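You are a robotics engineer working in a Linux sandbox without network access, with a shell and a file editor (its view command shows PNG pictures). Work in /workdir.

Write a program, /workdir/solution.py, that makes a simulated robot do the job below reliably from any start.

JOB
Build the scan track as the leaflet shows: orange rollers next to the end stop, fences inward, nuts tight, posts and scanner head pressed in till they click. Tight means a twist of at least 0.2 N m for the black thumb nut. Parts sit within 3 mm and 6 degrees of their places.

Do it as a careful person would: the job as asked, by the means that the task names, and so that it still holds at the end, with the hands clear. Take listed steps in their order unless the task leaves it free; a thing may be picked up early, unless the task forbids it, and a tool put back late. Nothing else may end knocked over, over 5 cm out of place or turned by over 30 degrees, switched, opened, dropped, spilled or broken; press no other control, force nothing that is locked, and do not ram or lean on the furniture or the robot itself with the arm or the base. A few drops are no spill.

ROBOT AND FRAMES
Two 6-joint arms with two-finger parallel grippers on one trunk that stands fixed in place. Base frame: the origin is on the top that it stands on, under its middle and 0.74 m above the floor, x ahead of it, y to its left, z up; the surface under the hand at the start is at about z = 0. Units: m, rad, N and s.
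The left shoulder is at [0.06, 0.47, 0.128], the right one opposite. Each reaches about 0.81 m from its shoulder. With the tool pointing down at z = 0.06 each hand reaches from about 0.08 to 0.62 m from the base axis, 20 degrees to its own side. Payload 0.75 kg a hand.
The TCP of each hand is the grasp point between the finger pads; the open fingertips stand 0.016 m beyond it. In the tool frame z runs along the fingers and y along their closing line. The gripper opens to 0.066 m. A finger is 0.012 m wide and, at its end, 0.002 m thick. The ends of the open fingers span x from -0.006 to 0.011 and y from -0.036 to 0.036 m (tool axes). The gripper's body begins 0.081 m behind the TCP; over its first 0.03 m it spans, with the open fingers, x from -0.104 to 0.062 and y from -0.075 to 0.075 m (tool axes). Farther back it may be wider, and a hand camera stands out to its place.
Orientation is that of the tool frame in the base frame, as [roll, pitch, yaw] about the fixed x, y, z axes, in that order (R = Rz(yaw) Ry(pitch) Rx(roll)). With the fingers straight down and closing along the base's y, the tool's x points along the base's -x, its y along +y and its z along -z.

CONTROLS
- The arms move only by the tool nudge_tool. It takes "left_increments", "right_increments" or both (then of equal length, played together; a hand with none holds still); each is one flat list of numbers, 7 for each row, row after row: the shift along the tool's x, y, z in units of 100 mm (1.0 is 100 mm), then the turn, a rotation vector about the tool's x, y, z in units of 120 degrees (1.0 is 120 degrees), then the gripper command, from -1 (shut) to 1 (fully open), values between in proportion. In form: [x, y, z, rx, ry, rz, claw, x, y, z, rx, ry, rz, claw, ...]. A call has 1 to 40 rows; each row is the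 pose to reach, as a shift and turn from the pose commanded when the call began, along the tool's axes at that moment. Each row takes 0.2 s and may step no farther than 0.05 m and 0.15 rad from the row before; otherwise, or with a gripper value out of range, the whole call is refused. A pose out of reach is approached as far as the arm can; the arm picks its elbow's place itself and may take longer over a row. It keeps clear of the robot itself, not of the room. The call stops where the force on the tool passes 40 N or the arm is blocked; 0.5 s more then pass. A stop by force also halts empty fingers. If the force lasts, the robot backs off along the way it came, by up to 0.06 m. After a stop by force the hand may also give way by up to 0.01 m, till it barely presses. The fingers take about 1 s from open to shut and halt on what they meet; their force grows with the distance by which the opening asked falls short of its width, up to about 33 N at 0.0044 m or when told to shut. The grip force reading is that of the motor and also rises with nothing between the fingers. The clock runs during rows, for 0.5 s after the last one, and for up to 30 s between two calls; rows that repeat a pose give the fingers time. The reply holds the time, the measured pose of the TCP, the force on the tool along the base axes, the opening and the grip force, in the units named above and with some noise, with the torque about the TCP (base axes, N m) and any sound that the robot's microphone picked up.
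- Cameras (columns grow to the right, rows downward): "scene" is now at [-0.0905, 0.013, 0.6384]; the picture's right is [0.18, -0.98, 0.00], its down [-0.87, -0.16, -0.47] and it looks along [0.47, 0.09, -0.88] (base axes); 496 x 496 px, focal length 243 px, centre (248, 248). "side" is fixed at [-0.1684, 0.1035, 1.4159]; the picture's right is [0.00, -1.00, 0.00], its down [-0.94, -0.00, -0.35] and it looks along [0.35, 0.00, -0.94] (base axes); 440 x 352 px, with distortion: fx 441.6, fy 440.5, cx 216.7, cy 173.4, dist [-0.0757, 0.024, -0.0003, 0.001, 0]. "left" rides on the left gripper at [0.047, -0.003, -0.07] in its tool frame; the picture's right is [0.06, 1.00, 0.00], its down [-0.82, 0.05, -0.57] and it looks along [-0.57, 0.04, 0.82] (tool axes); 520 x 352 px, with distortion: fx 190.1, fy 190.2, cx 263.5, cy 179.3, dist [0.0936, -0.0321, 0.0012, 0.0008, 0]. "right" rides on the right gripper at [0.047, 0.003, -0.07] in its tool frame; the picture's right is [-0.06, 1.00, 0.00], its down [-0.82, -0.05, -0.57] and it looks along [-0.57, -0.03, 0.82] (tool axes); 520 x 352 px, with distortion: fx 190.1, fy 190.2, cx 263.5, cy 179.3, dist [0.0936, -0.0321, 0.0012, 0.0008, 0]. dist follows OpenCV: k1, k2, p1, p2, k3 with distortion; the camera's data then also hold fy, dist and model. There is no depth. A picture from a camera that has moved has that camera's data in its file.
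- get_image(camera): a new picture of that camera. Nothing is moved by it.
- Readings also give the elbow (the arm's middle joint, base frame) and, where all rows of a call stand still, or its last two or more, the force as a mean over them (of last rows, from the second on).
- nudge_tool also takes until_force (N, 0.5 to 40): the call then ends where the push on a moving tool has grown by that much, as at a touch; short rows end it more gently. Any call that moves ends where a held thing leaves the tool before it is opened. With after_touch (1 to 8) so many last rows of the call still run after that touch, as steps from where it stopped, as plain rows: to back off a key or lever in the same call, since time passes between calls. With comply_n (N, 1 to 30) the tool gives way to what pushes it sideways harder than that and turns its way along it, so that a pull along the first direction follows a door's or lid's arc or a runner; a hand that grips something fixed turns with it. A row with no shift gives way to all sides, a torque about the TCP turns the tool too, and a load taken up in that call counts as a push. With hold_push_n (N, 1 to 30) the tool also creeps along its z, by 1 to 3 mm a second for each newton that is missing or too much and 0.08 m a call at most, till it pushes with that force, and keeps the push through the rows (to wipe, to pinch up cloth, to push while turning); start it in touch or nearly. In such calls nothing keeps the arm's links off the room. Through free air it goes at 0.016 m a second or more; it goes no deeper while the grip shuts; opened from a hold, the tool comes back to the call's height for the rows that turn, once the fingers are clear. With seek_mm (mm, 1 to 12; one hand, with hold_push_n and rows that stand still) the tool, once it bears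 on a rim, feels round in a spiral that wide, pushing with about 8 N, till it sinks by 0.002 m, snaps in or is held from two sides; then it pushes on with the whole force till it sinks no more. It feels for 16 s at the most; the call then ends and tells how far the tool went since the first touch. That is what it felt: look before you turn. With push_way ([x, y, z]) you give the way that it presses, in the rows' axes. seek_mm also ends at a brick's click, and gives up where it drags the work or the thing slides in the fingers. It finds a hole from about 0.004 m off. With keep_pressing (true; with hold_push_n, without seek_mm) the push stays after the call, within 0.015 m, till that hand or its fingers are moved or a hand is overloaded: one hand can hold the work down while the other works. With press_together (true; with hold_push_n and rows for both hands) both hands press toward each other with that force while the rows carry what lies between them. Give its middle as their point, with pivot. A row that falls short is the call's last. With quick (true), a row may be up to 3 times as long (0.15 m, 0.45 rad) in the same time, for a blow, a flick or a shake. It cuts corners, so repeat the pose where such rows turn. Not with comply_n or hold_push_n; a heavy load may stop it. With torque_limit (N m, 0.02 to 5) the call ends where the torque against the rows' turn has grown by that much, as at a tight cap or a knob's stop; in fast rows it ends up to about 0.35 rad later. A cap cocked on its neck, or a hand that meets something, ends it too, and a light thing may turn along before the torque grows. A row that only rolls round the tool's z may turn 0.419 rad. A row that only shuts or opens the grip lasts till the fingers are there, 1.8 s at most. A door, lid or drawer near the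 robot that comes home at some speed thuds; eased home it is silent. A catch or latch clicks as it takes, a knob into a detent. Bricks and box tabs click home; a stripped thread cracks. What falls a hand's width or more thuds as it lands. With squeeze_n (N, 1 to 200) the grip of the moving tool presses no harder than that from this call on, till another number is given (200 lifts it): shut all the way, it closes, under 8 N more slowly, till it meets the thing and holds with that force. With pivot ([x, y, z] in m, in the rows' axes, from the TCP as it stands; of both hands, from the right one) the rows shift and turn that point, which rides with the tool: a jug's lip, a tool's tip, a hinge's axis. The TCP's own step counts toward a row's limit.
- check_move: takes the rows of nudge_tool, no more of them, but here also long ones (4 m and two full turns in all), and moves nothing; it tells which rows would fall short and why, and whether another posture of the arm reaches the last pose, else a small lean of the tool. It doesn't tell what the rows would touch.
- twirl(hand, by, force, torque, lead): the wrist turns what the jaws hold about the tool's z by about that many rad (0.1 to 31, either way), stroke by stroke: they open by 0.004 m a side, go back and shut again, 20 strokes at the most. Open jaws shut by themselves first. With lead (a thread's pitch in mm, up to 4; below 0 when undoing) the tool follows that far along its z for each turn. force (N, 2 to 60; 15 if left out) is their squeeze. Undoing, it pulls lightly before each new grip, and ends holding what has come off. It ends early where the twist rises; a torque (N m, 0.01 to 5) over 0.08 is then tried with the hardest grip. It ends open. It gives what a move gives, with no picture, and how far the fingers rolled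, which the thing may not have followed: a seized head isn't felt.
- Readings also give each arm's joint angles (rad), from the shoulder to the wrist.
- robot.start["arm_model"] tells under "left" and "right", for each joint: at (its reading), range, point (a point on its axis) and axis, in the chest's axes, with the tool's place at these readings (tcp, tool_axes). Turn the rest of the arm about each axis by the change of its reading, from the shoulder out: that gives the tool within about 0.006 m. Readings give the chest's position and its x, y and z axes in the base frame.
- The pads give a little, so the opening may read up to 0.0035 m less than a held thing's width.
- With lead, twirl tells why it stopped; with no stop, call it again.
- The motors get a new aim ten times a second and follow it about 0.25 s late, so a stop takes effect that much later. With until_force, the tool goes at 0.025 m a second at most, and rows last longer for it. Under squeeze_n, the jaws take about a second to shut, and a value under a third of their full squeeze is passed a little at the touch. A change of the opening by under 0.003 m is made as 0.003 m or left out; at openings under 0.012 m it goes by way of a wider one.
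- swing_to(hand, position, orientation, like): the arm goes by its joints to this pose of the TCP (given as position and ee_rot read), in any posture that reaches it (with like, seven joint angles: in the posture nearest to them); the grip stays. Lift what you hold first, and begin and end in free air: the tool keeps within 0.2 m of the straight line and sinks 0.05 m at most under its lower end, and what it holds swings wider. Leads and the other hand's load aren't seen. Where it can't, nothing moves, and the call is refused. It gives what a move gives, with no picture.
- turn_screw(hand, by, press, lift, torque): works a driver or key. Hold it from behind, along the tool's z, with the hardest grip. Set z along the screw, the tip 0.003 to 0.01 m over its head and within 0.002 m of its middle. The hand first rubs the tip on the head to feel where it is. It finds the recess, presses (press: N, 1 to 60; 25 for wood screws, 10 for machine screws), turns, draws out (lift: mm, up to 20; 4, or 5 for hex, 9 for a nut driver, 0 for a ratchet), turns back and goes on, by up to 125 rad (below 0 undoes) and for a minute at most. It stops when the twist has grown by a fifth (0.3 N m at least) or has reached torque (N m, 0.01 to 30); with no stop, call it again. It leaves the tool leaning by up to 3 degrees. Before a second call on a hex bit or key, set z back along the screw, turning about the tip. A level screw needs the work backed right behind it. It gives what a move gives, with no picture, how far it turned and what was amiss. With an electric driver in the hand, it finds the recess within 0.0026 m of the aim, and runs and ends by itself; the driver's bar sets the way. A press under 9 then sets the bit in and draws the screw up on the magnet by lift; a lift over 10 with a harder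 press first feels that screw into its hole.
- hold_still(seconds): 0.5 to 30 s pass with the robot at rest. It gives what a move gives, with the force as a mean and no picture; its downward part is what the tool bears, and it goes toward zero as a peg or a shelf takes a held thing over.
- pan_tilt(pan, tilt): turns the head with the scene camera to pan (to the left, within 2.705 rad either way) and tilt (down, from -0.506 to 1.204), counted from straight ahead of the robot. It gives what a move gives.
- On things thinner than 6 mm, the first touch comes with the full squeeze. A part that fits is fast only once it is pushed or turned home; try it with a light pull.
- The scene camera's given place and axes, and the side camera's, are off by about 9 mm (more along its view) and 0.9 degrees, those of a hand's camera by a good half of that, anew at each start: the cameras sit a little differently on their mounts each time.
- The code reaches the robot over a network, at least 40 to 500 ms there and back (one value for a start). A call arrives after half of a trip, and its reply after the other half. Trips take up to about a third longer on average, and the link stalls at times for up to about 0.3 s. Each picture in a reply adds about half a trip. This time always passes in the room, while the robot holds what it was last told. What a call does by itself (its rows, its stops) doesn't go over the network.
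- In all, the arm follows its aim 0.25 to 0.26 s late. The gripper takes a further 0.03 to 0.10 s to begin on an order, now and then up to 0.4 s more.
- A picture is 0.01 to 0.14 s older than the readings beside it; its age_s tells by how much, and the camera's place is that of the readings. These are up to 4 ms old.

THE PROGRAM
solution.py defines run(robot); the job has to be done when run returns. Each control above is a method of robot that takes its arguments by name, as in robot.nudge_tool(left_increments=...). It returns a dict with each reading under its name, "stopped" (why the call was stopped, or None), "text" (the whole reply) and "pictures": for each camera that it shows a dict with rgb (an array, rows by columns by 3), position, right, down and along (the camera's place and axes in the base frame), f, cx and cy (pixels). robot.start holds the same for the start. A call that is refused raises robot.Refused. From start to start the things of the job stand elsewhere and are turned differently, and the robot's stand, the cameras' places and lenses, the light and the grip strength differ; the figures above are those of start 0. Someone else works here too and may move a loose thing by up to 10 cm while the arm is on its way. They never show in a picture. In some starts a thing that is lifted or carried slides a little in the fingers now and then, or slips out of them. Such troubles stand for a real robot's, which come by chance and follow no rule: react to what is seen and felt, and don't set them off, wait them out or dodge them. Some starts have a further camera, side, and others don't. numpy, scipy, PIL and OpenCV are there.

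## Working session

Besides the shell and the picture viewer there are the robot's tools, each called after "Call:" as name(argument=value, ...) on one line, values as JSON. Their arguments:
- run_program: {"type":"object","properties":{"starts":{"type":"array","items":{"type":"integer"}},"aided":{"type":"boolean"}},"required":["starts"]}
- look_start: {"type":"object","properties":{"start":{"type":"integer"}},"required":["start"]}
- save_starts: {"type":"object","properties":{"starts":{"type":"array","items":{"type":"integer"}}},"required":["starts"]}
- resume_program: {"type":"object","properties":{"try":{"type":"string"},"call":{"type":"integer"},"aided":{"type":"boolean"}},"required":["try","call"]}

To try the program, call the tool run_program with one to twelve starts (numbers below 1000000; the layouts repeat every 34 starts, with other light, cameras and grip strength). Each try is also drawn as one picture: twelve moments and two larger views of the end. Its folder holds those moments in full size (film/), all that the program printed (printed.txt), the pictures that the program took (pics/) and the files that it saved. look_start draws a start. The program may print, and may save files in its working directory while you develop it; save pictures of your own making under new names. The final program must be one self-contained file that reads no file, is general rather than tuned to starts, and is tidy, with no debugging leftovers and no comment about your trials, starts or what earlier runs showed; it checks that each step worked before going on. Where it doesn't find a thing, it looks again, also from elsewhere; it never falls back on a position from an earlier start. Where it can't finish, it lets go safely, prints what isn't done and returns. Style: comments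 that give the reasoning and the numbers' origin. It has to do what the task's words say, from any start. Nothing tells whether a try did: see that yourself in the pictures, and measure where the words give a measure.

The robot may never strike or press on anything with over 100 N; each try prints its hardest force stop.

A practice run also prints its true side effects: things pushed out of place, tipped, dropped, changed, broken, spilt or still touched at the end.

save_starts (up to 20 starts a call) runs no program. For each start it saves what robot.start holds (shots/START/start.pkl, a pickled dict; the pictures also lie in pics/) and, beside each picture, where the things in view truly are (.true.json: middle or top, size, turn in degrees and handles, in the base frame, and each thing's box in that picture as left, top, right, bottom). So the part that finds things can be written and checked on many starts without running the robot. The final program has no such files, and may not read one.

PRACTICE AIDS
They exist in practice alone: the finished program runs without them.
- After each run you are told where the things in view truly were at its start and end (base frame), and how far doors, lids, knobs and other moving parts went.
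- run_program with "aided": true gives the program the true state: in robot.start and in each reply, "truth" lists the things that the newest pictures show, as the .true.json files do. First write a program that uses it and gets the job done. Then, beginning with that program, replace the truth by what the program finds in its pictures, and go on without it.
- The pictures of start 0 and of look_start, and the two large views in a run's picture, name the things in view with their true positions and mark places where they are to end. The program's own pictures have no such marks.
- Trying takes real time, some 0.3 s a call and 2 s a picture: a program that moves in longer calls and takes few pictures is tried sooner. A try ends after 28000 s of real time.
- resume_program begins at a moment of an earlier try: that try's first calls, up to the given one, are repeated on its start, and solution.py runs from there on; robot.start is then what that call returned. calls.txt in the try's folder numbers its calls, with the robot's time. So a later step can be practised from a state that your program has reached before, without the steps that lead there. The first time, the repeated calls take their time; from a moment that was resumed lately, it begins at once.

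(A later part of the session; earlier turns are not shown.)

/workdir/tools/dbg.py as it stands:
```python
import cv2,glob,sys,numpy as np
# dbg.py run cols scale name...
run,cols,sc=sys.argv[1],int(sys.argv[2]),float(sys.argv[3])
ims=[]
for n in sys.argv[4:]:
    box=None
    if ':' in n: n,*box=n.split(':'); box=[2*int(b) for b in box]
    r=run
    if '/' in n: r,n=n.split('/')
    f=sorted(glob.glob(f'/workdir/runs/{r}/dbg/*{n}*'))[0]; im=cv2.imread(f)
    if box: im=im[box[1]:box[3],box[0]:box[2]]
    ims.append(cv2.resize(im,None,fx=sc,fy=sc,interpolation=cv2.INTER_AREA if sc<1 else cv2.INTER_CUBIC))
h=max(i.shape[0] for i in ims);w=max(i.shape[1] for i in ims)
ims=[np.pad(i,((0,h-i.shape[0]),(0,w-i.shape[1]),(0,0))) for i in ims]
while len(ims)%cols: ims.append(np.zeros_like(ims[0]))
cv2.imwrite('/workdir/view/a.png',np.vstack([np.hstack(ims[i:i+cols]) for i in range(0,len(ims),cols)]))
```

```bash
cd /workdir && awk '/CHECKPOINT nut/{c++} c==1' runs/015_start8/dev.log | cut -c1-170 | grep -v "fit frame" | head -120
```

```text
#311 CHECKPOINT nut real 601 s
#311 PLAN nut right cost 11.9 final False (214.9 -298.3 20.1|yaw 155.2 tilt 170.0) (375.0 25.0 20.0|yaw -105.0 tilt 170.0)
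#313   fit nut (215.9 -297.7 0.1|yaw 95.2 tilt 0.0) moved [0.5 -1.0 -0.1|-0.0 -0.0 -0.0] sd [0.3 0.4 1.0|0.4 0.4 2.5] score 0.64 [0.66 0.65 0.64] col 1.00
#316   fit nut (216.0 -297.8 -0.2|yaw 95.2 tilt 0.0) moved [-0.1 -0.2 -0.3|-0.0 0.0 -0.0] sd [0.3 0.4 0.7|0.4 0.4 2.5] score 0.63 [0.65 0.63 0.66] col 1.00
#317   pick 24 [-0.08  0.34 -0.83] [-0.6 -0.1  1.2]
#318   pick 10 [0.29 0.77 0.71] [0.  1.5 1.7]
#319   pick 0 [0.16 0.67 0.58] [-1.1  1.8  1.8]
#320   closed 24.3 33.4 [0.2 0.6 -0.0|-0.1 0.3 0.2] [-0.54  0.88  3.79]
#321   lifted 24.3 [-0.6 -0.8 -2.3]
#323   fit nut (376.4 24.2 23.6|yaw 74.7 tilt 0.7) moved [0.1 0.0 0.2|0.0 -0.5 0.0] sd [0.6 0.2 0.6|0.8 1.0 0.8] score 0.67 [0.67 0.72 0.69] col 0.87
#327   over [ 1.  -0.1 -0.3] [ 3.1  6.1 -0.7]
#328   down 0.0 [ 0.35 -0.51  0.13] [-1.9 -1.8  4.7]
#329   down -4.0 [1.37 0.14 0.04] [ 0.8 -0.8  8.9]
#334   fit nut (375.8 25.1 -0.0|yaw -0.0 tilt 0.0) moved [0.8 0.1 -0.0|-0.0 0.0 -0.0] sd [0.2 0.5 0.8|0.4 0.4 1.5] score 0.67 [0.7  0.68 0.67] col 1.00
#334 PLAN nut left cost 2.0 final True (375.8 25.1 20.0|yaw -165.0 tilt 180.0) (320.7 84.8 69.8|yaw -109.3 tilt 179.8)
#337   fit nut (376.7 24.1 -0.1|yaw -0.0 tilt 0.0) moved [1.0 -1.0 -0.1|0.0 0.0 -0.0] sd [0.3 0.2 0.9|0.4 0.4 1.5] score 0.61 [0.66 0.69 0.61] col 0.64
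#339   fit nut (376.4 24.1 0.2|yaw -0.0 tilt 0.1) moved [-0.3 -0.0 0.3|0.1 0.0 -0.0] sd [0.2 0.1 0.6|0.4 0.4 1.5] score 0.64 [0.65 0.66 0.64] col 0.83
#340   pick 24 [ 0.64 -0.22 -0.91] [ 0.1 -0.3  0.8]
#341   pick 10 [-0.02 -0.1  -0.06] [ 0.7 -1.2  1.6]
#342   pick 0 [-0.    0.13  1.25] [-0.1 -1.9  1.6]
#343   closed 25.0 33.1 [-0.2 0.4 -0.8|0.1 -0.1 -0.1] [-0.09  0.56  3.22]
#344   lifted 25.0 [ 0.2 -0.3 -3.5]
#346   fit nut (324.1 83.7 89.2|yaw 70.7 tilt 0.9) moved [0.1 0.0 -0.7|0.1 -0.6 -0.0] sd [0.3 0.2 0.5|0.8 1.0 0.8] score 0.47 [0.52 0.59 0.47] col 0.81
#348   over [ 0.22 -0.24  1.07] [ 0.5 -1.7  1.2]
#349   down 9.5 [ 0.71 -0.6   9.08] [ 0.5 -1.3  4.2]
#350   down 5.5 [ 0.71 -0.6   9.08] [-1.  -0.4 11.8]
#352   first turn 4.94 [-1.   0.   1.4] 0.07
#353   pull 3 -0.0 [ -0.4  -2.  -16.7]
#359   regrip [ 0.17 -0.67 -1.21] 25.0 [-1.54  3.15  0.79]
#360   stroke 10.5 True 0.07 25.0 [-1.5  2.  -0.7]
#366   regrip [-0.29  0.22 -0.54] 24.6 [ 0.42 -1.71  3.63]
#367   stroke 16.1 True 0.06 24.6 [-1.5 -0.8  3.1]
#374   regrip [-0.83  1.91  0.12] 24.0 [ 3.35 -4.06 -0.35]
#375   stroke 21.7 True 0.05 23.0 [ 3.5 -6.  -0.5]
#382   regrip [-0.18 -1.25  2.59] 23.0 [ 2.41 -4.45 -0.38]
#383   stroke 27.3 True 0.05 23.0 [ 1.5 -5.4  0.6]
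#388   regrip [-0.58  0.94 -1.81] 23.7 [-2.33  3.36 -0.06]
#389   stroke 32.9 True 0.08 23.0 [-1.2  2.3  0.9]
#394   regrip [-0.38  0.54  0.5 ] 23.7 [ 2.02 -4.06 -0.13]
#395 STOPPED nudge_tool stopped in row 35 (left hand): the torque grew by the amount asked; the commanded pose is now the measured one
#395   stroke 37.9 False -0.32 23.0 [-0.2  1.2  0.5]
#396   tighten 2.233 0.33 23.0
#397   tighten 2.251 0.35 23.0
#398   tighten 2.266 0.34 23.0
#399   tighten 2.285 0.36 23.0
#400   tighten 2.296 0.39 23.0
#405   fit nut (318.0 84.6 50.7|yaw -94.1 tilt 0.2) moved [0.0 -0.6 0.7|-0.0 0.0 0.0] sd [0.2 0.3 1.1|0.4 0.4 1.5] score 0.46 [0.6  0.49 0.46] col 0.12
#405   misfit 0.6 0.7
#405 RESULT nut [0.0 -0.6 0.7|-0.0 0.0 0.0]
```

```bash
cd /workdir && for r in 8 0 2; do echo == $r; grep "tighten\|stroke.*False\|first turn\|pull\|RESULT nut" runs/015_start$r/dev.log | sed 's/^#[0-9]* *//' | awk '/^tighten/{printf "%s/%s ", $2,$3; next} {printf "| %s ", $0} /RESULT/{print ""}' | cut -c1-520; done; echo; grep -n -i "twist\|tighten\|step" runs/012_start8/dev.log | tail -30 | cut -c1-150
```

```text
== 8
| first turn 4.94 [-1.   0.   1.4] 0.07 | pull 3 -0.0 [ -0.4  -2.  -16.7] | stroke 37.9 False -0.32 23.0 [-0.2  1.2  0.5] 2.233/0.33 2.251/0.35 2.266/0.34 2.285/0.36 2.296/0.39 | RESULT nut [0.0 -0.6 0.7|-0.0 0.0 0.0] 
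| first turn 5.25 [ 0.4  1.  -0.3] 0.08 | pull 3 -0.0 [  0.9  -1.3 -16.4] | stroke 37.9 False -0.24 23.0 [-0.4  1.5 -0.5] 1.932/0.32 1.947/0.34 1.953/0.41 | RESULT nut [-0.0 -0.4 -0.1|-0.0 -0.0 0.0] 
| first turn 4.90 [0.6 0.2 1.1] 0.05 | pull 3 3.4 [ 1.3 -0.7 -1.9] | first turn 4.92 [ 0.2  0.8 -3.7] 0.05 | pull 3 0.0 [-0.1  1.3 -8. ] | stroke 38.3 False -0.30 23.0 [0.5 0.6 1.4] 2.691/0.31 2.702/0.33 2.723/0.37 2.733/0.35 2.752/0.43 | RESULT nut [-0.4 -1.0 0.5|0.0 -0.0 0.0] 
| first turn 5.32 [-0.9 -2.4  0.7] 0.09 | pull 3 -0.1 [  0.4   1.3 -10. ] | stroke 38.3 False -0.29 23.0 [-0.5  0.3  0.4] 2.277/0.28 2.294/0.15 2.308/0.36 2.321/0.37 2.334/0.34 2.348/0.36 2.377/0.37 2.383/0.33 2.395/0.44 | RESULT nut [0.6 -0.1 -0.1|0.0 -0.0 0.0] 
== 0
| first turn 4.95 [ 0.  -2.1 -0.4] 0.05 | pull 3 0.0 [  0.8  -2.1 -15.9] | stroke 38.4 False -0.28 23.0 [0.1 0.6 1.1] 2.742/0.34 2.757/0.37 2.766/0.36 2.785/0.36 2.798/0.40 | RESULT nut [0.2 0.2 0.0|0.0 -0.0 -0.0] 
| first turn 4.86 [ 0.  -0.6  1.3] 0.05 | pull 3 0.1 [  3.   -8.  -20.7] | stroke 38.4 False 0.05 23.0 [-0.5 -0.1 -0.8] 2.798/0.27 2.818/0.28 2.823/0.32 2.833/0.31 2.850/0.32 2.862/0.32 2.888/0.30 | stroke 38.6 False -0.40 23.0 [-0.1  1.7 -1. ] -2.567/0.34 -2.556/0.39 | RESULT nut [-0.2 -0.8 -0.4|-0.1 0.0 0.0] 
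| first turn 4.98 [-2.3  2.7  4.3] 0.09 | pull 3 0.2 [  0.8  -0.2 -14.1] | stroke 38.4 False -0.28 23.0 [-1.   0.6  0.4] 2.735/0.34 2.745/0.34 2.755/0.28 2.777/0.39 | RESULT nut [0.1 0.2 0.1|-0.0 -0.0 0.0] 
| first turn 4.45 [0.  4.6 0.3] 0.09 | pull 3 0.2 [  1.   -4.1 -15.4] | stroke 38.4 False -0.24 23.0 [ 0.9 -1.2 -0.4] -2.365/0.32 -2.339/0.25 -2.332/0.36 -2.318/0.37 -2.306/0.34 -2.283/0.25 -2.273/0.36 -2.248/0.22 -2.246/0.36 -2.222/0.41 | RESULT nut [-0.2 -0.2 0.3|-0.0 0.0 -0.0] 
== 2
| first turn 4.98 [-6.3  5.8 -3.3] 0.07 | pull 3 0.2 [ 4.9 -5.5 -9.3] | stroke 38.2 False -0.27 23.3 [ 1.  -1.4  2.8] 2.534/0.35 2.546/0.35 2.565/0.35 2.577/0.35 2.589/0.35 2.608/0.40 | RESULT nut [-0.2 -0.0 0.5|-0.0 0.0 0.0] 
| first turn 4.94 [-1.5  3.1  3.4] 0.09 | pull 3 0.2 [  4.2  -6.2 -14. ] | stroke 37.9 False -0.21 23.3 [ 0.7 -0.1  0.8] 2.182/0.30 2.202/0.36 2.214/0.34 2.229/0.31 2.243/0.38 2.260/0.37 2.273/0.36 2.290/0.39 | RESULT nut [-0.1 -0.2 0.1|-0.0 0.0 0.0] 
| first turn 4.92 [-0.9 -2.5  4.6] 0.09 | pull 3 -0.0 [  1.8   4.3 -15.8] | stroke 38.4 False 0.03 23.3 [ 0.2 -0.4  0. ] 2.787/0.31 2.807/0.37 2.816/0.33 2.834/0.36 2.848/0.34 2.866/0.42 | RESULT nut [-0.3 0.1 0.5|0.0 -0.0 -0.0] 
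| first turn 4.98 [-6.  -4.6  7.1] 0.09 | pull 3 0.1 [  0.9   1.1 -11.5] | stroke 42.3 False -0.22 23.3 [-0.5  0.5  0.1] 0.949/0.35 0.961/0.27 0.980/0.35 0.995/0.36 1.006/0.38 1.027/0.36 1.036/0.33 1.052/0.35 1.070/0.38 | RESULT nut [-0.3 0.4 -0.0|0.0 -0.0 -0.0] 

57:#342 rolled 5 q6 2.77 aim 2.80 tcp [ 0.45  0.23 21.07] F [ 1.2 -4.  -0.9] twist 0.06 gap 23.0 t 549.4
59:#343 open q6 2.76 aim 2.80 tcp [ 0.63  1.13 21.24] F [ 1.33 -2.42 -2.01] twist 0.01 gap 35.8 t 550.7
63:#346 back q6 -2.81 aim -2.79 tcp [-0.76  0.01 19.34] F [-1.8  0.4  1.3] twist -0.06 gap 35.8 t 556.6
65:#347 shut q6 -2.81 aim -2.79 tcp [ 0.66 -0.07 19.15] F [ 1.19 -0.37  3.23] twist -0.02 gap 23.4 t 557.9
67:#348 rolled 6 q6 2.77 aim 2.80 tcp [ 1.06 -0.16 18.25] F [ 1.5 -1.5  1.3] twist 0.08 gap 23.0 t 561.5
69:#349 open q6 2.77 aim 2.80 tcp [-0.27  0.82 18.02] F [0.41 0.5  1.51] twist 0.03 gap 36.2 t 562.8
73:#352 back q6 -2.80 aim -2.76 tcp [-0.36 -1.66 20.74] F [-2.1  3.   0.3] twist -0.04 gap 36.2 t 568.6
75:#353 shut q6 -2.80 aim -2.76 tcp [ 0.73 -0.95 20.32] F [-1.95  4.16 -0.16] twist -0.01 gap 23.0 t 569.8
77:#354 rolled 7 q6 2.77 aim 2.80 tcp [ 1.63 -0.45 19.22] F [-1.6  3.1  0.9] twist 0.06 gap 23.0 t 573.5
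79:#355 open q6 2.77 aim 2.80 tcp [ 1.55 -1.15 19.13] F [-1.31  2.7  -0.24] twist 0.05 gap 36.2 t 574.7
83:#358 back q6 -2.80 aim -2.77 tcp [-1.09  1.51 19.41] F [-2.5  3.8 -0.6] twist 0.08 gap 36.2 t 580.5
85:#359 shut q6 -2.80 aim -2.77 tcp [ 0.41  0.61 20.1 ] F [-1.57  3.32  0.61] twist 0.04 gap 23.4 t 581.9
88:#360 rolled 8 q6 -0.91 aim -0.91 tcp [-0.7   0.31 19.69] F [0.8 0.3 3.1] twist -0.50 gap 23.4 t 583.8
90:#361 rest q6 -0.93 aim -0.91 tcp [-0.7   0.31 19.68] F [0.49 0.16 2.75] twist -0.36 gap 23.4 t 584.9
92:#362 more q6 -0.90 aim -0.86 tcp [-0.48  0.4  19.72] F [-2.   2.6 -0.2] twist 0.12 gap 23.0 t 587.0
94:#363 more q6 -0.86 aim -0.81 tcp [-0.27  0.3  19.72] F [-0.2  0.6  0.3] twist 0.22 gap 23.0 t 589.0
96:#364 open q6 -0.85 aim -0.81 tcp [ 0.43  0.31 19.62] F [-0.03  0.02  0.41] twist -0.01 gap 35.8 t 590.5
100:#367 back q6 -2.80 aim -2.76 tcp [ 0.23 -0.06 20.03] F [-2.3  1.7  0.1] twist 0.03 gap 35.8 t 594.4
102:#368 shut q6 -2.80 aim -2.76 tcp [ 0.23 -0.07 20.32] F [-2.64  4.27 -0.08] twist 0.10 gap 25.0 t 595.7
105:#369 rolled 9 q6 -2.26 aim -2.26 tcp [-2.48 -8.45 20.54] F [ 3.9 -7.3 -0.8] twist -0.36 gap 20.8 t 596.9
107:#370 rest q6 -2.28 aim -2.26 tcp [-2.17 -9.15 21.05] F [ 2.52 -6.54 -1.22] twist -0.29 gap 19.8 t 598.0
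109:#371 more q6 -2.25 aim -2.21 tcp [-2.57 -9.45 21.14] F [ 1.2 -4.8 -4.3] twist -0.08 gap 19.2 t 599.8
111:#372 more q6 -2.19 aim -2.16 tcp [-3.68 -9.75 20.95] F [ 2.4 -6.3 -1.1] twist -0.04 gap 18.2 t 601.7
113:#373 open q6 -2.19 aim -2.16 tcp [-1.33 -3.86 19.48] F [ 1.52 -3.09 -0.53] twist 0.02 gap 36.2 t 603.1
117:#376 back q6 -2.81 aim -2.79 tcp [ 0.66  3.82 19.84] F [-1.4  3.3 -0.9] twist -0.05 gap 36.2 t 606.5
119:#377 shut q6 -2.81 aim -2.79 tcp [-0.53  3.01 19.86] F [-2.94  5.44  0.11] twist -0.11 gap 25.0 t 607.7
122:#378 rolled 10 q6 -2.31 aim -2.31 tcp [ 0.24 -2.06 19.63] F [ 1.4 -2.9 -0.4] twist -0.24 gap 23.0 t 609.0
124:#379 rest q6 -2.32 aim -2.31 tcp [ 0.24 -1.96 19.63] F [ 1.78 -3.66 -1.49] twist -0.12 gap 23.0 t 610.0
126:#380 more q6 -2.29 aim -2.26 tcp [ 0.24 -1.87 19.63] F [ 0.9 -5.  -2.2] twist 0.46 gap 23.0 t 611.9
128:#381 more q6 -2.25 aim -2.21 tcp [ 0.15 -2.07 19.65] F [-0.2 -3.6 -3. ] twist 0.51 gap 23.4 t 613.7
```

```bash
cd /workdir && sed -n '/^#670 CHECK/,/^#743/p' runs/015_start8/dev.log | grep -v "fit frame" | cut -c1-190 | head -64; sed -n '/^#219 CHECK/,/^#235/p' runs/015_start8/dev.log | cut -c1-190
```

```text
#670 CHECKPOINT post real 1730 s
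#670 PLAN post right cost 0.0 final True (371.9 -316.4 104.7|yaw 105.5 tilt 179.9) (130.7 -22.2 117.6|yaw 160.9 tilt 179.7)
#673   fit post (372.5 -315.6 20.3|yaw -179.5 tilt 0.1) moved [-0.8 -0.9 0.6|0.0 0.1 0.0] sd [0.3 0.6 1.1|0.3 0.2 2.5] score 0.33 [0.52 0.43 0.33] col 0.10
#673   fit post (372.6 -315.6 21.7|yaw -179.5 tilt 0.3) moved [-0.9 -0.9 2.0|0.3 0.2 0.0] sd [0.4 0.6 1.6|0.4 0.2 4.0] score 0.31 [0.54 0.42 0.31] col 0.11
#675   fit post (365.8 -316.5 20.7|yaw -179.5 tilt 0.2) moved [6.7 0.8 0.3|-0.0 0.2 0.0] sd [0.5 0.8 1.0|0.3 0.3 2.5] score 0.11 [0.11 0.19 0.22] col 0.92
#675   fit post (367.6 -314.9 19.1|yaw -179.5 tilt 3.0) moved [4.9 -0.8 -1.2|-2.3 2.2 0.0] sd [0.6 2.8 1.6|1.4 0.3 4.0] score 0.12 [0.12 0.21 0.23] col 0.91
#675 TROUBLE a post is not where it was
#681   detect post 1
#684   detect post 1 (641.8 154.1 -0.0|yaw -1.6 tilt 0.3) 0.25
#684 PLAN post right cost 0.0 final True (373.0 -440.4 104.8|yaw 75.5 tilt 179.9) (130.7 -22.2 117.6|yaw 160.9 tilt 179.7)
#686   fit post (372.0 -439.8 19.7|yaw -179.5 tilt 0.1) moved [0.7 -0.7 -0.0|-0.1 0.1 -0.0] sd [0.4 0.6 1.1|0.3 0.2 2.5] score 0.37 [0.46 0.41 0.37] col 0.33
#686   fit post (370.1 -443.6 21.0|yaw -179.5 tilt 2.2) moved [2.7 3.1 1.2|1.9 -0.9 0.0] sd [0.8 0.9 1.7|0.5 0.4 4.0] score 0.36 [0.46 0.41 0.36] col 0.40
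#688   fit post (372.5 -439.7 20.6|yaw -179.5 tilt 0.1) moved [-0.4 -0.1 0.8|-0.1 -0.1 0.0] sd [0.3 0.5 0.8|0.3 0.2 2.5] score 0.30 [0.46 0.36 0.3 ] col 0.08
#688   fit post (372.4 -439.6 21.0|yaw -179.5 tilt 0.1) moved [-0.4 -0.2 1.2|-0.0 -0.1 -0.0] sd [0.3 0.6 1.0|0.4 0.2 4.0] score 0.28 [0.47 0.35 0.28] col 0.08
#689   pick 24 [0.49 0.65 0.32] [ 0.6 -0.1  2.6]
#690   pick 10 [ 0.47 -0.45  0.35] [0.  0.7 2. ]
#691   pick 0 [ 0.1  -0.63 -0.87] [1.2 0.8 1.4]
#692   closed 14.4 32.8 [-0.5 0.5 1.1|-0.1 -0.2 -0.2] [0.6 0.  2.8]
#693   lifted 14.4 [-0.8  0.8 -3.3]
#695   fit post (122.9 -19.3 74.2|yaw -19.6 tilt 6.3) moved [-7.4 -2.7 3.1|-2.1 5.6 0.0] sd [0.4 0.4 0.4|0.2 0.5 0.8] score 0.12 [0.34 0.12 0.32] col 0.30
#695   fit post (148.2 -25.1 77.7|yaw -19.5 tilt 1.9) moved [18.3 0.3 6.8|-0.3 -2.3 -0.0] sd [0.5 0.4 0.3|0.2 0.3 2.4] score 0.19 [0.37 0.19 0.33] col 0.41
#695 TROUBLE the post is not seen in the fingers
#699   fit post (386.4 -436.9 50.3|yaw -179.7 tilt 4.4) moved [-11.8 -1.3 -2.9|-1.0 4.6 0.0] sd [0.5 0.2 0.7|0.2 0.5 0.8] score 0.21 [0.27 0.27 0.21] col 0.42
#699   fit post (385.4 -436.7 43.6|yaw -179.7 tilt 4.7) moved [-10.8 -1.4 -9.6|-1.1 4.8 0.0] sd [0.5 0.3 0.7|0.2 0.4 2.4] score 0.25 [0.37 0.25 0.34] col 0.35
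#701   over [-0.31  0.32 -0.83] [ 0.8 -0.2  0.5]
#702   down 16.0 [ 0.11  0.48 14.42] [0.8 0.7 1. ]
#703   down 12.0 [ 0.38  0.75 11.69] [2.  1.1 0.9]
#704   down 8.0 [0.88 0.65 7.9 ] [0.3 0.  1.5]
#705   down 4.0 [1.38 0.87 4.61] [ 0.5 -0.1  4.2]
#706   down 0.0 [3.6  1.04 4.39] [ 0.7  1.1 12.7]
#707   fit post (376.6 -440.0 25.1|yaw -179.6 tilt 0.2) moved [-0.2 0.6 -0.1|0.5 -0.3 0.0] sd [0.5 0.2 0.7|0.1 0.5 0.8] score 0.23 [0.26 0.33 0.23] col 0.43
#707   fit post (377.8 -440.6 17.3|yaw -179.5 tilt 2.4) moved [-1.3 1.3 -7.9|1.3 1.7 0.1] sd [1.6 0.3 0.6|0.2 0.9 2.4] score 0.30 [0.45 0.3  0.49] col 0.46
#707   misfit 5.4 -3.3
#709   fit post (374.6 -440.5 41.1|yaw -179.5 tilt 1.6) moved [-1.0 -0.4 1.1|-0.6 0.5 -0.1] sd [0.4 0.2 0.5|0.1 0.4 0.8] score 0.35 [0.39 0.35 0.38] col 0.42
#709   fit post (371.4 -440.2 42.5|yaw -179.5 tilt 1.1) moved [2.2 -0.6 2.6|-0.8 -2.2 -0.1] sd [0.4 0.2 0.6|0.1 0.4 2.4] score 0.33 [0.42 0.4  0.33] col 0.42
#711   over [-0.31  0.52 -0.67] [ 0.9 -0.1  1.2]
#712   down 16.0 [ 0.48 -1.6  17.02] [0.2 0.1 1.3]
#713   down 12.0 [ 0.12 -1.22 13.3 ] [0.7 0.1 1.9]
#714   down 8.0 [ 2.27 -1.02 12.64] [1.2 0.4 8.7]
#715   down 4.0 [ 7.38 -0.47 11.92] [ 2.4 -1.1 13.5]
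#717   fit post (362.4 -442.1 48.9|yaw -179.5 tilt 6.1) moved [9.1 0.2 0.4|0.1 -5.5 -0.0] sd [0.5 0.2 0.7|0.1 0.4 0.8] score 0.29 [0.34 0.43 0.29] col 0.49
#717   fit post (362.8 -442.1 50.4|yaw -179.5 tilt 7.0) moved [8.7 0.2 1.9|0.1 -6.5 -0.0] sd [0.4 0.2 0.7|0.1 0.4 2.4] score 0.27 [0.38 0.48 0.27] col 0.53
#720   over [-0.04 -0.27  0.33] [ 0.7 -0.2  0.1]
#721   down 16.0 [ 0.04 -0.84 14.92] [0.9 0.1 1.2]
#722   down 12.0 [ 0.59 -0.94 12.16] [0.8 0.5 1.3]
#723   down 8.0 [0.1  0.14 7.61] [ 0.5 -0.7  1. ]
#724   down 4.0 [0.42 0.04 4.01] [1.1 0.3 1. ]
#725   down 0.0 [ 0.53  0.21 -0.88] [0.4 0.3 0.9]
#726   down -4.0 [ 0.55  0.04 -3.18] [0.8 1.  8.1]
#727   fit post (376.1 -440.0 17.7|yaw -179.4 tilt 1.4) moved [-3.0 -0.4 -0.0|-0.2 1.3 0.0] sd [1.5 0.3 0.7|0.2 0.9 0.8] score 0.29 [0.29 0.31 0.31] col 0.38
#727   fit post (377.4 -440.5 16.1|yaw -179.3 tilt 2.7) moved [-4.3 0.1 -1.6|0.4 2.7 0.0] sd [1.8 0.4 0.8|0.2 1.0 2.4] score 0.26 [0.38 0.26 0.38] col 0.40
#727   misfit 3.6 -2.9
#731 PLAN post right cost 1.1 final True (372.5 -439.9 105.6|yaw 105.5 tilt 165.1) (129.9 -22.6 116.8|yaw 176.2 tilt 165.2)
#733   fit post (373.4 -440.0 21.0|yaw -179.5 tilt 0.2) moved [-0.9 0.3 0.4|-0.0 0.0 -0.0] sd [0.3 0.6 0.9|0.3 0.2 1.5] score 0.28 [0.45 0.34 0.28] col 0.34
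#733   fit post (373.4 -440.0 21.1|yaw -179.5 tilt 0.2) moved [-0.9 0.3 0.5|-0.0 0.1 -0.0] sd [0.3 0.7 1.3|0.5 0.2 4.0] score 0.27 [0.45 0.33 0.27] col 0.34
#735   fit post (373.4 -440.1 21.1|yaw -179.5 tilt 0.2) moved [-0.0 0.0 0.1|0.0 0.0 -0.0] sd [0.2 0.6 0.7|0.3 0.1 1.5] score 0.20 [0.46 0.34 0.2 ] col 0.39
#735   fit post (373.4 -440.0 21.2|yaw -179.5 tilt 0.2) moved [-0.0 0.0 0.2|0.0 0.0 0.0] sd [0.2 0.6 0.9|0.5 0.2 4.0] score 0.20 [0.46 0.34 0.2 ] col 0.39
#735 TROUBLE a post is not where it was
#741   detect post 1 (401.8 -354.0 -0.2|yaw -59.1 tilt 0.3) 0.22
#741 PLAN post right cost 0.0 final True (402.2 -354.2 84.8|yaw 120.9 tilt 179.7) (129.9 -22.6 116.8|yaw 161.2 tilt 179.8)
#743   fit post (387.5 -365.4 -0.1|yaw -59.2 tilt 0.3) moved [2.4 -18.2 0.1|0.1 0.0 -0.0] sd [1.1 0.6 1.4|0.3 0.4 2.5] score 0.13 [0.16 0.13 0.18] col 0.57
#219 CHECKPOINT end stop real 426 s
#219 PLAN end stop right cost 0.0 final True (522.4 -413.6 55.7|yaw 151.1 tilt 179.9) (207.1 -211.9 63.0|yaw 175.7 tilt 179.8)
#222   fit end stop (536.1 -418.3 -1.0|yaw 64.2 tilt 0.1) moved [2.6 0.8 -0.7|-0.0 0.0 3.2] sd [0.5 1.3 1.0|0.4 0.4 0.2] score 0.03 [0.4  0.03 0.14] col 0.87
#222   fit end stop (535.2 -418.5 -1.4|yaw 64.2 tilt 0.6) moved [2.1 1.5 -1.1|-0.2 0.5 3.2] sd [2.8 1.6 1.4|1.4 2.5 0.2] score 0.04 [0.41 0.04 0.15] col 0.88
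#222 TROUBLE a end stop is not where it was
#228   detect end stop 1 (499.8 -401.5 -0.0|yaw 64.3 tilt 0.4) 0.45
#228 PLAN end stop right cost 0.0 final True (486.4 -394.6 55.9|yaw 154.3 tilt 179.6) (207.1 -211.9 63.0|yaw 175.7 tilt 179.8)
#230   fit end stop (499.9 -401.0 -0.2|yaw 64.2 tilt 0.3) moved [0.5 0.1 -0.2|-0.2 -0.2 -0.2] sd [0.3 0.3 0.6|0.3 0.3 0.1] score 0.45 [0.61 0.45 0.5 ] col 1.00
#232   fit end stop (500.1 -401.0 -0.9|yaw 64.2 tilt 0.2) moved [0.1 -0.2 -0.6|0.0 -0.1 0.1] sd [0.3 0.3 0.6|0.3 0.2 0.1] score 0.24 [0.65 0.42 0.24] col 1.00
#232   fit end stop (503.6 -402.3 -2.5|yaw 64.5 tilt 3.2) moved [0.4 -3.9 -2.3|-3.0 -0.5 0.4] sd [0.4 0.2 0.4|0.3 0.4 0.1] score 0.53 [0.54 0.53 0.65] col 1.00
#233   pick 24 [-0.24  0.02 -0.47] [ 4.3  1.1 -0.2]
#234   pick 10 [-0.1  -0.25  0.75] [0.1 0.5 1.5]
#235   pick 0 [ 0.1  -0.43  0.12] [1.2 0.2 1.9]
```

```bash
cd /workdir && sed -n '/CHECKPOINT end stop/,$p' runs/015_start5/dev.log | cut -c1-190 | head -24; echo; sed -n '/CHECKPOINT post/,$p' runs/015_start2/dev.log | cut -c1-190 | head -16
```

```text
#220 CHECKPOINT end stop real 411 s
#220 PLAN end stop right cost 0.7 final True (607.7 -354.3 55.4|yaw 107.2 tilt 175.1) (343.9 -124.2 62.8|yaw -179.5 tilt 175.0)
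#223   fit end stop (611.0 -368.6 -1.4|yaw 16.0 tilt 0.2) moved [-1.3 0.3 -0.8|-0.3 0.2 -1.2] sd [0.4 0.3 0.8|0.3 0.3 0.1] score 0.27 [0.57 0.37 0.27] col 1.00
#223   fit end stop (610.3 -369.5 -1.4|yaw 15.9 tilt 1.2) moved [-2.3 -0.4 -0.8|-1.0 1.1 -1.3] sd [0.5 0.4 0.6|0.4 0.4 0.2] score 0.42 [0.61 0.42 0.45] col 1.00
#225   fit end stop (610.1 -369.7 -2.3|yaw 15.9 tilt 1.2) moved [-0.3 -0.1 -0.9|0.0 -0.1 -0.0] sd [0.4 0.3 0.5|0.2 0.3 0.1] score 0.28 [0.58 0.39 0.28] col 1.00
#225   fit end stop (611.2 -369.2 -3.4|yaw 15.9 tilt 0.7) moved [0.9 0.2 -2.0|0.4 -1.2 -0.0] sd [0.3 0.3 0.7|0.3 0.3 0.1] score 0.18 [0.64 0.38 0.18] col 1.00
#226   pick 24 [-0.08  0.31  1.73] [5.5 0.8 0.7]
#228   pick 10 [-0.4  -0.98 -5.11] [7.6 2.1 0.5]
#229   pick 0 [-0.11 -0.63 -0.02] [6.8 2.1 0.3]
#230   closed 19.5 32.8 [-0.3 -0.3 -0.1|-0.1 -0.0 0.2] [ 4.35  1.22 -0.06]
#231   lifted 19.5 [-1.2 -0.3 -3.8]
#233   fit frame (357.3 44.9 4.6|yaw -89.4 tilt 0.1) moved [0.2 -0.1 -0.6|-0.1 -0.1 0.1] sd [0.2 0.2 0.3|0.1 0.1 0.1] score 0.37 [0.39 0.65 0.37] col 0.10
#233   fit end stop (359.2 -121.8 71.2|yaw -89.5 tilt 1.0) moved [-0.7 -2.1 -0.6|-0.7 0.2 0.1] sd [0.4 0.2 0.4|0.2 0.3 0.1] score 0.15 [0.64 0.51 0.15] col 0.89
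#233   fit end stop (359.2 -121.8 71.2|yaw -89.5 tilt 1.0) moved [-0.7 -2.1 -0.6|-0.7 0.2 0.1] sd [0.4 0.2 0.4|0.2 0.4 0.1] score 0.15 [0.64 0.51 0.15] col 0.89
#233 TROUBLE the end stop is not seen in the fingers
#236   fit end stop (612.9 -373.9 28.0|yaw 15.6 tilt 1.7) moved [-0.2 -1.8 -0.7|-0.4 -0.2 0.1] sd [0.4 0.2 0.4|0.2 0.4 0.1] score 0.16 [0.68 0.54 0.16] col 0.97
#236   fit end stop (613.0 -373.9 28.0|yaw 15.6 tilt 1.8) moved [-0.1 -1.9 -0.8|-0.5 -0.3 0.1] sd [0.5 0.2 0.4|0.2 0.4 0.1] score 0.16 [0.69 0.53 0.16] col 0.97
#236 Traceback (most recent call last):
  File "solution.py", line 1899, in run
    globals().get('experiment', _run)(robot)
    ~~~~~~~~~~~~~~~~~~~~~~~~~~~~~~~~~^^^^^^^
  File "solution.py", line 1770, in run
    job.build()
    ~~~~~~~~~^^

#699 CHECKPOINT post real 1720 s
#699 PLAN post right cost 0.0 final True (474.0 -436.9 105.4|yaw -178.5 tilt 179.8) (227.1 -17.5 117.4|yaw 141.9 tilt 179.9)
#702   fit post (473.0 -437.5 20.0|yaw 1.5 tilt 0.1) moved [-0.8 -0.8 -0.4|-0.0 -0.0 0.0] sd [0.9 0.5 1.1|0.3 0.4 2.5] score 0.29 [0.35 0.29 0.32] col 0.15
#702   fit post (473.7 -437.6 19.4|yaw 1.5 tilt 0.2) moved [-0.2 -0.9 -1.0|-0.1 -0.3 -0.0] sd [2.9 0.8 2.0|0.5 1.6 4.0] score 0.28 [0.36 0.28 0.33] col 0.17
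#704   fit post (464.3 -436.1 19.6|yaw 1.5 tilt 0.1) moved [-8.7 1.7 -0.4|-0.1 -0.1 -0.0] sd [0.9 0.6 1.1|0.3 0.4 2.5] score 0.15 [0.15 0.21 0.19] col 0.42
#704   fit post (469.9 -434.0 21.3|yaw 1.5 tilt 2.4) moved [-3.0 3.6 1.3|1.7 1.5 0.0] sd [0.9 0.6 1.5|0.3 0.5 4.0] score 0.13 [0.21 0.13 0.22] col 0.39
#704 TROUBLE a post is not where it was
#710   detect post 1
#713   detect post 1 (-51.5 -27.9 0.0|yaw 160.9 tilt 0.0) 0.22
#713 PLAN post right cost 0.0 final True (470.8 -313.0 105.7|yaw -178.5 tilt 179.8) (227.1 -17.5 117.4|yaw 141.9 tilt 179.9)
#715   fit post (472.2 -313.1 20.4|yaw 1.5 tilt 0.2) moved [1.6 -0.4 -0.3|0.1 -0.0 -0.0] sd [0.9 0.5 1.1|0.3 0.4 2.5] score 0.31 [0.36 0.31 0.34] col 0.16
#715   fit post (465.7 -311.3 18.6|yaw 1.5 tilt 6.7) moved [-4.9 1.5 -2.1|-0.7 -6.8 0.0] sd [3.2 3.0 2.6|1.4 1.5 4.0] score 0.18 [0.18 0.26 0.28] col 0.83
#717   fit post (472.6 -313.1 20.7|yaw 1.4 tilt 0.2) moved [0.4 0.1 0.2|-0.0 -0.1 -0.0] sd [0.5 0.3 0.8|0.2 0.3 2.5] score 0.27 [0.36 0.41 0.27] col 0.00
#717   fit post (466.5 -310.7 15.4|yaw 1.5 tilt 8.5) moved [-5.7 2.5 -5.1|-0.5 -8.6 0.0] sd [3.5 3.1 2.6|1.5 1.7 4.0] score 0.08 [0.08 0.14 0.24] col 0.90
#718   pick 24 [ 0.5   0.74 -0.21] [ 0.  -1.4  0.4]
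#719   pick 10 [0.77 0.58 0.16] [1.  0.1 1.3]
```

```bash
cd /workdir && python3 tools/dbg.py 015_start8 2 0.75 0673_post_0 0675_post_0 0695_post_0 0709_post_0 0232_stop_0 015_start5/0233_stop_0
```

```text
(no output)
```

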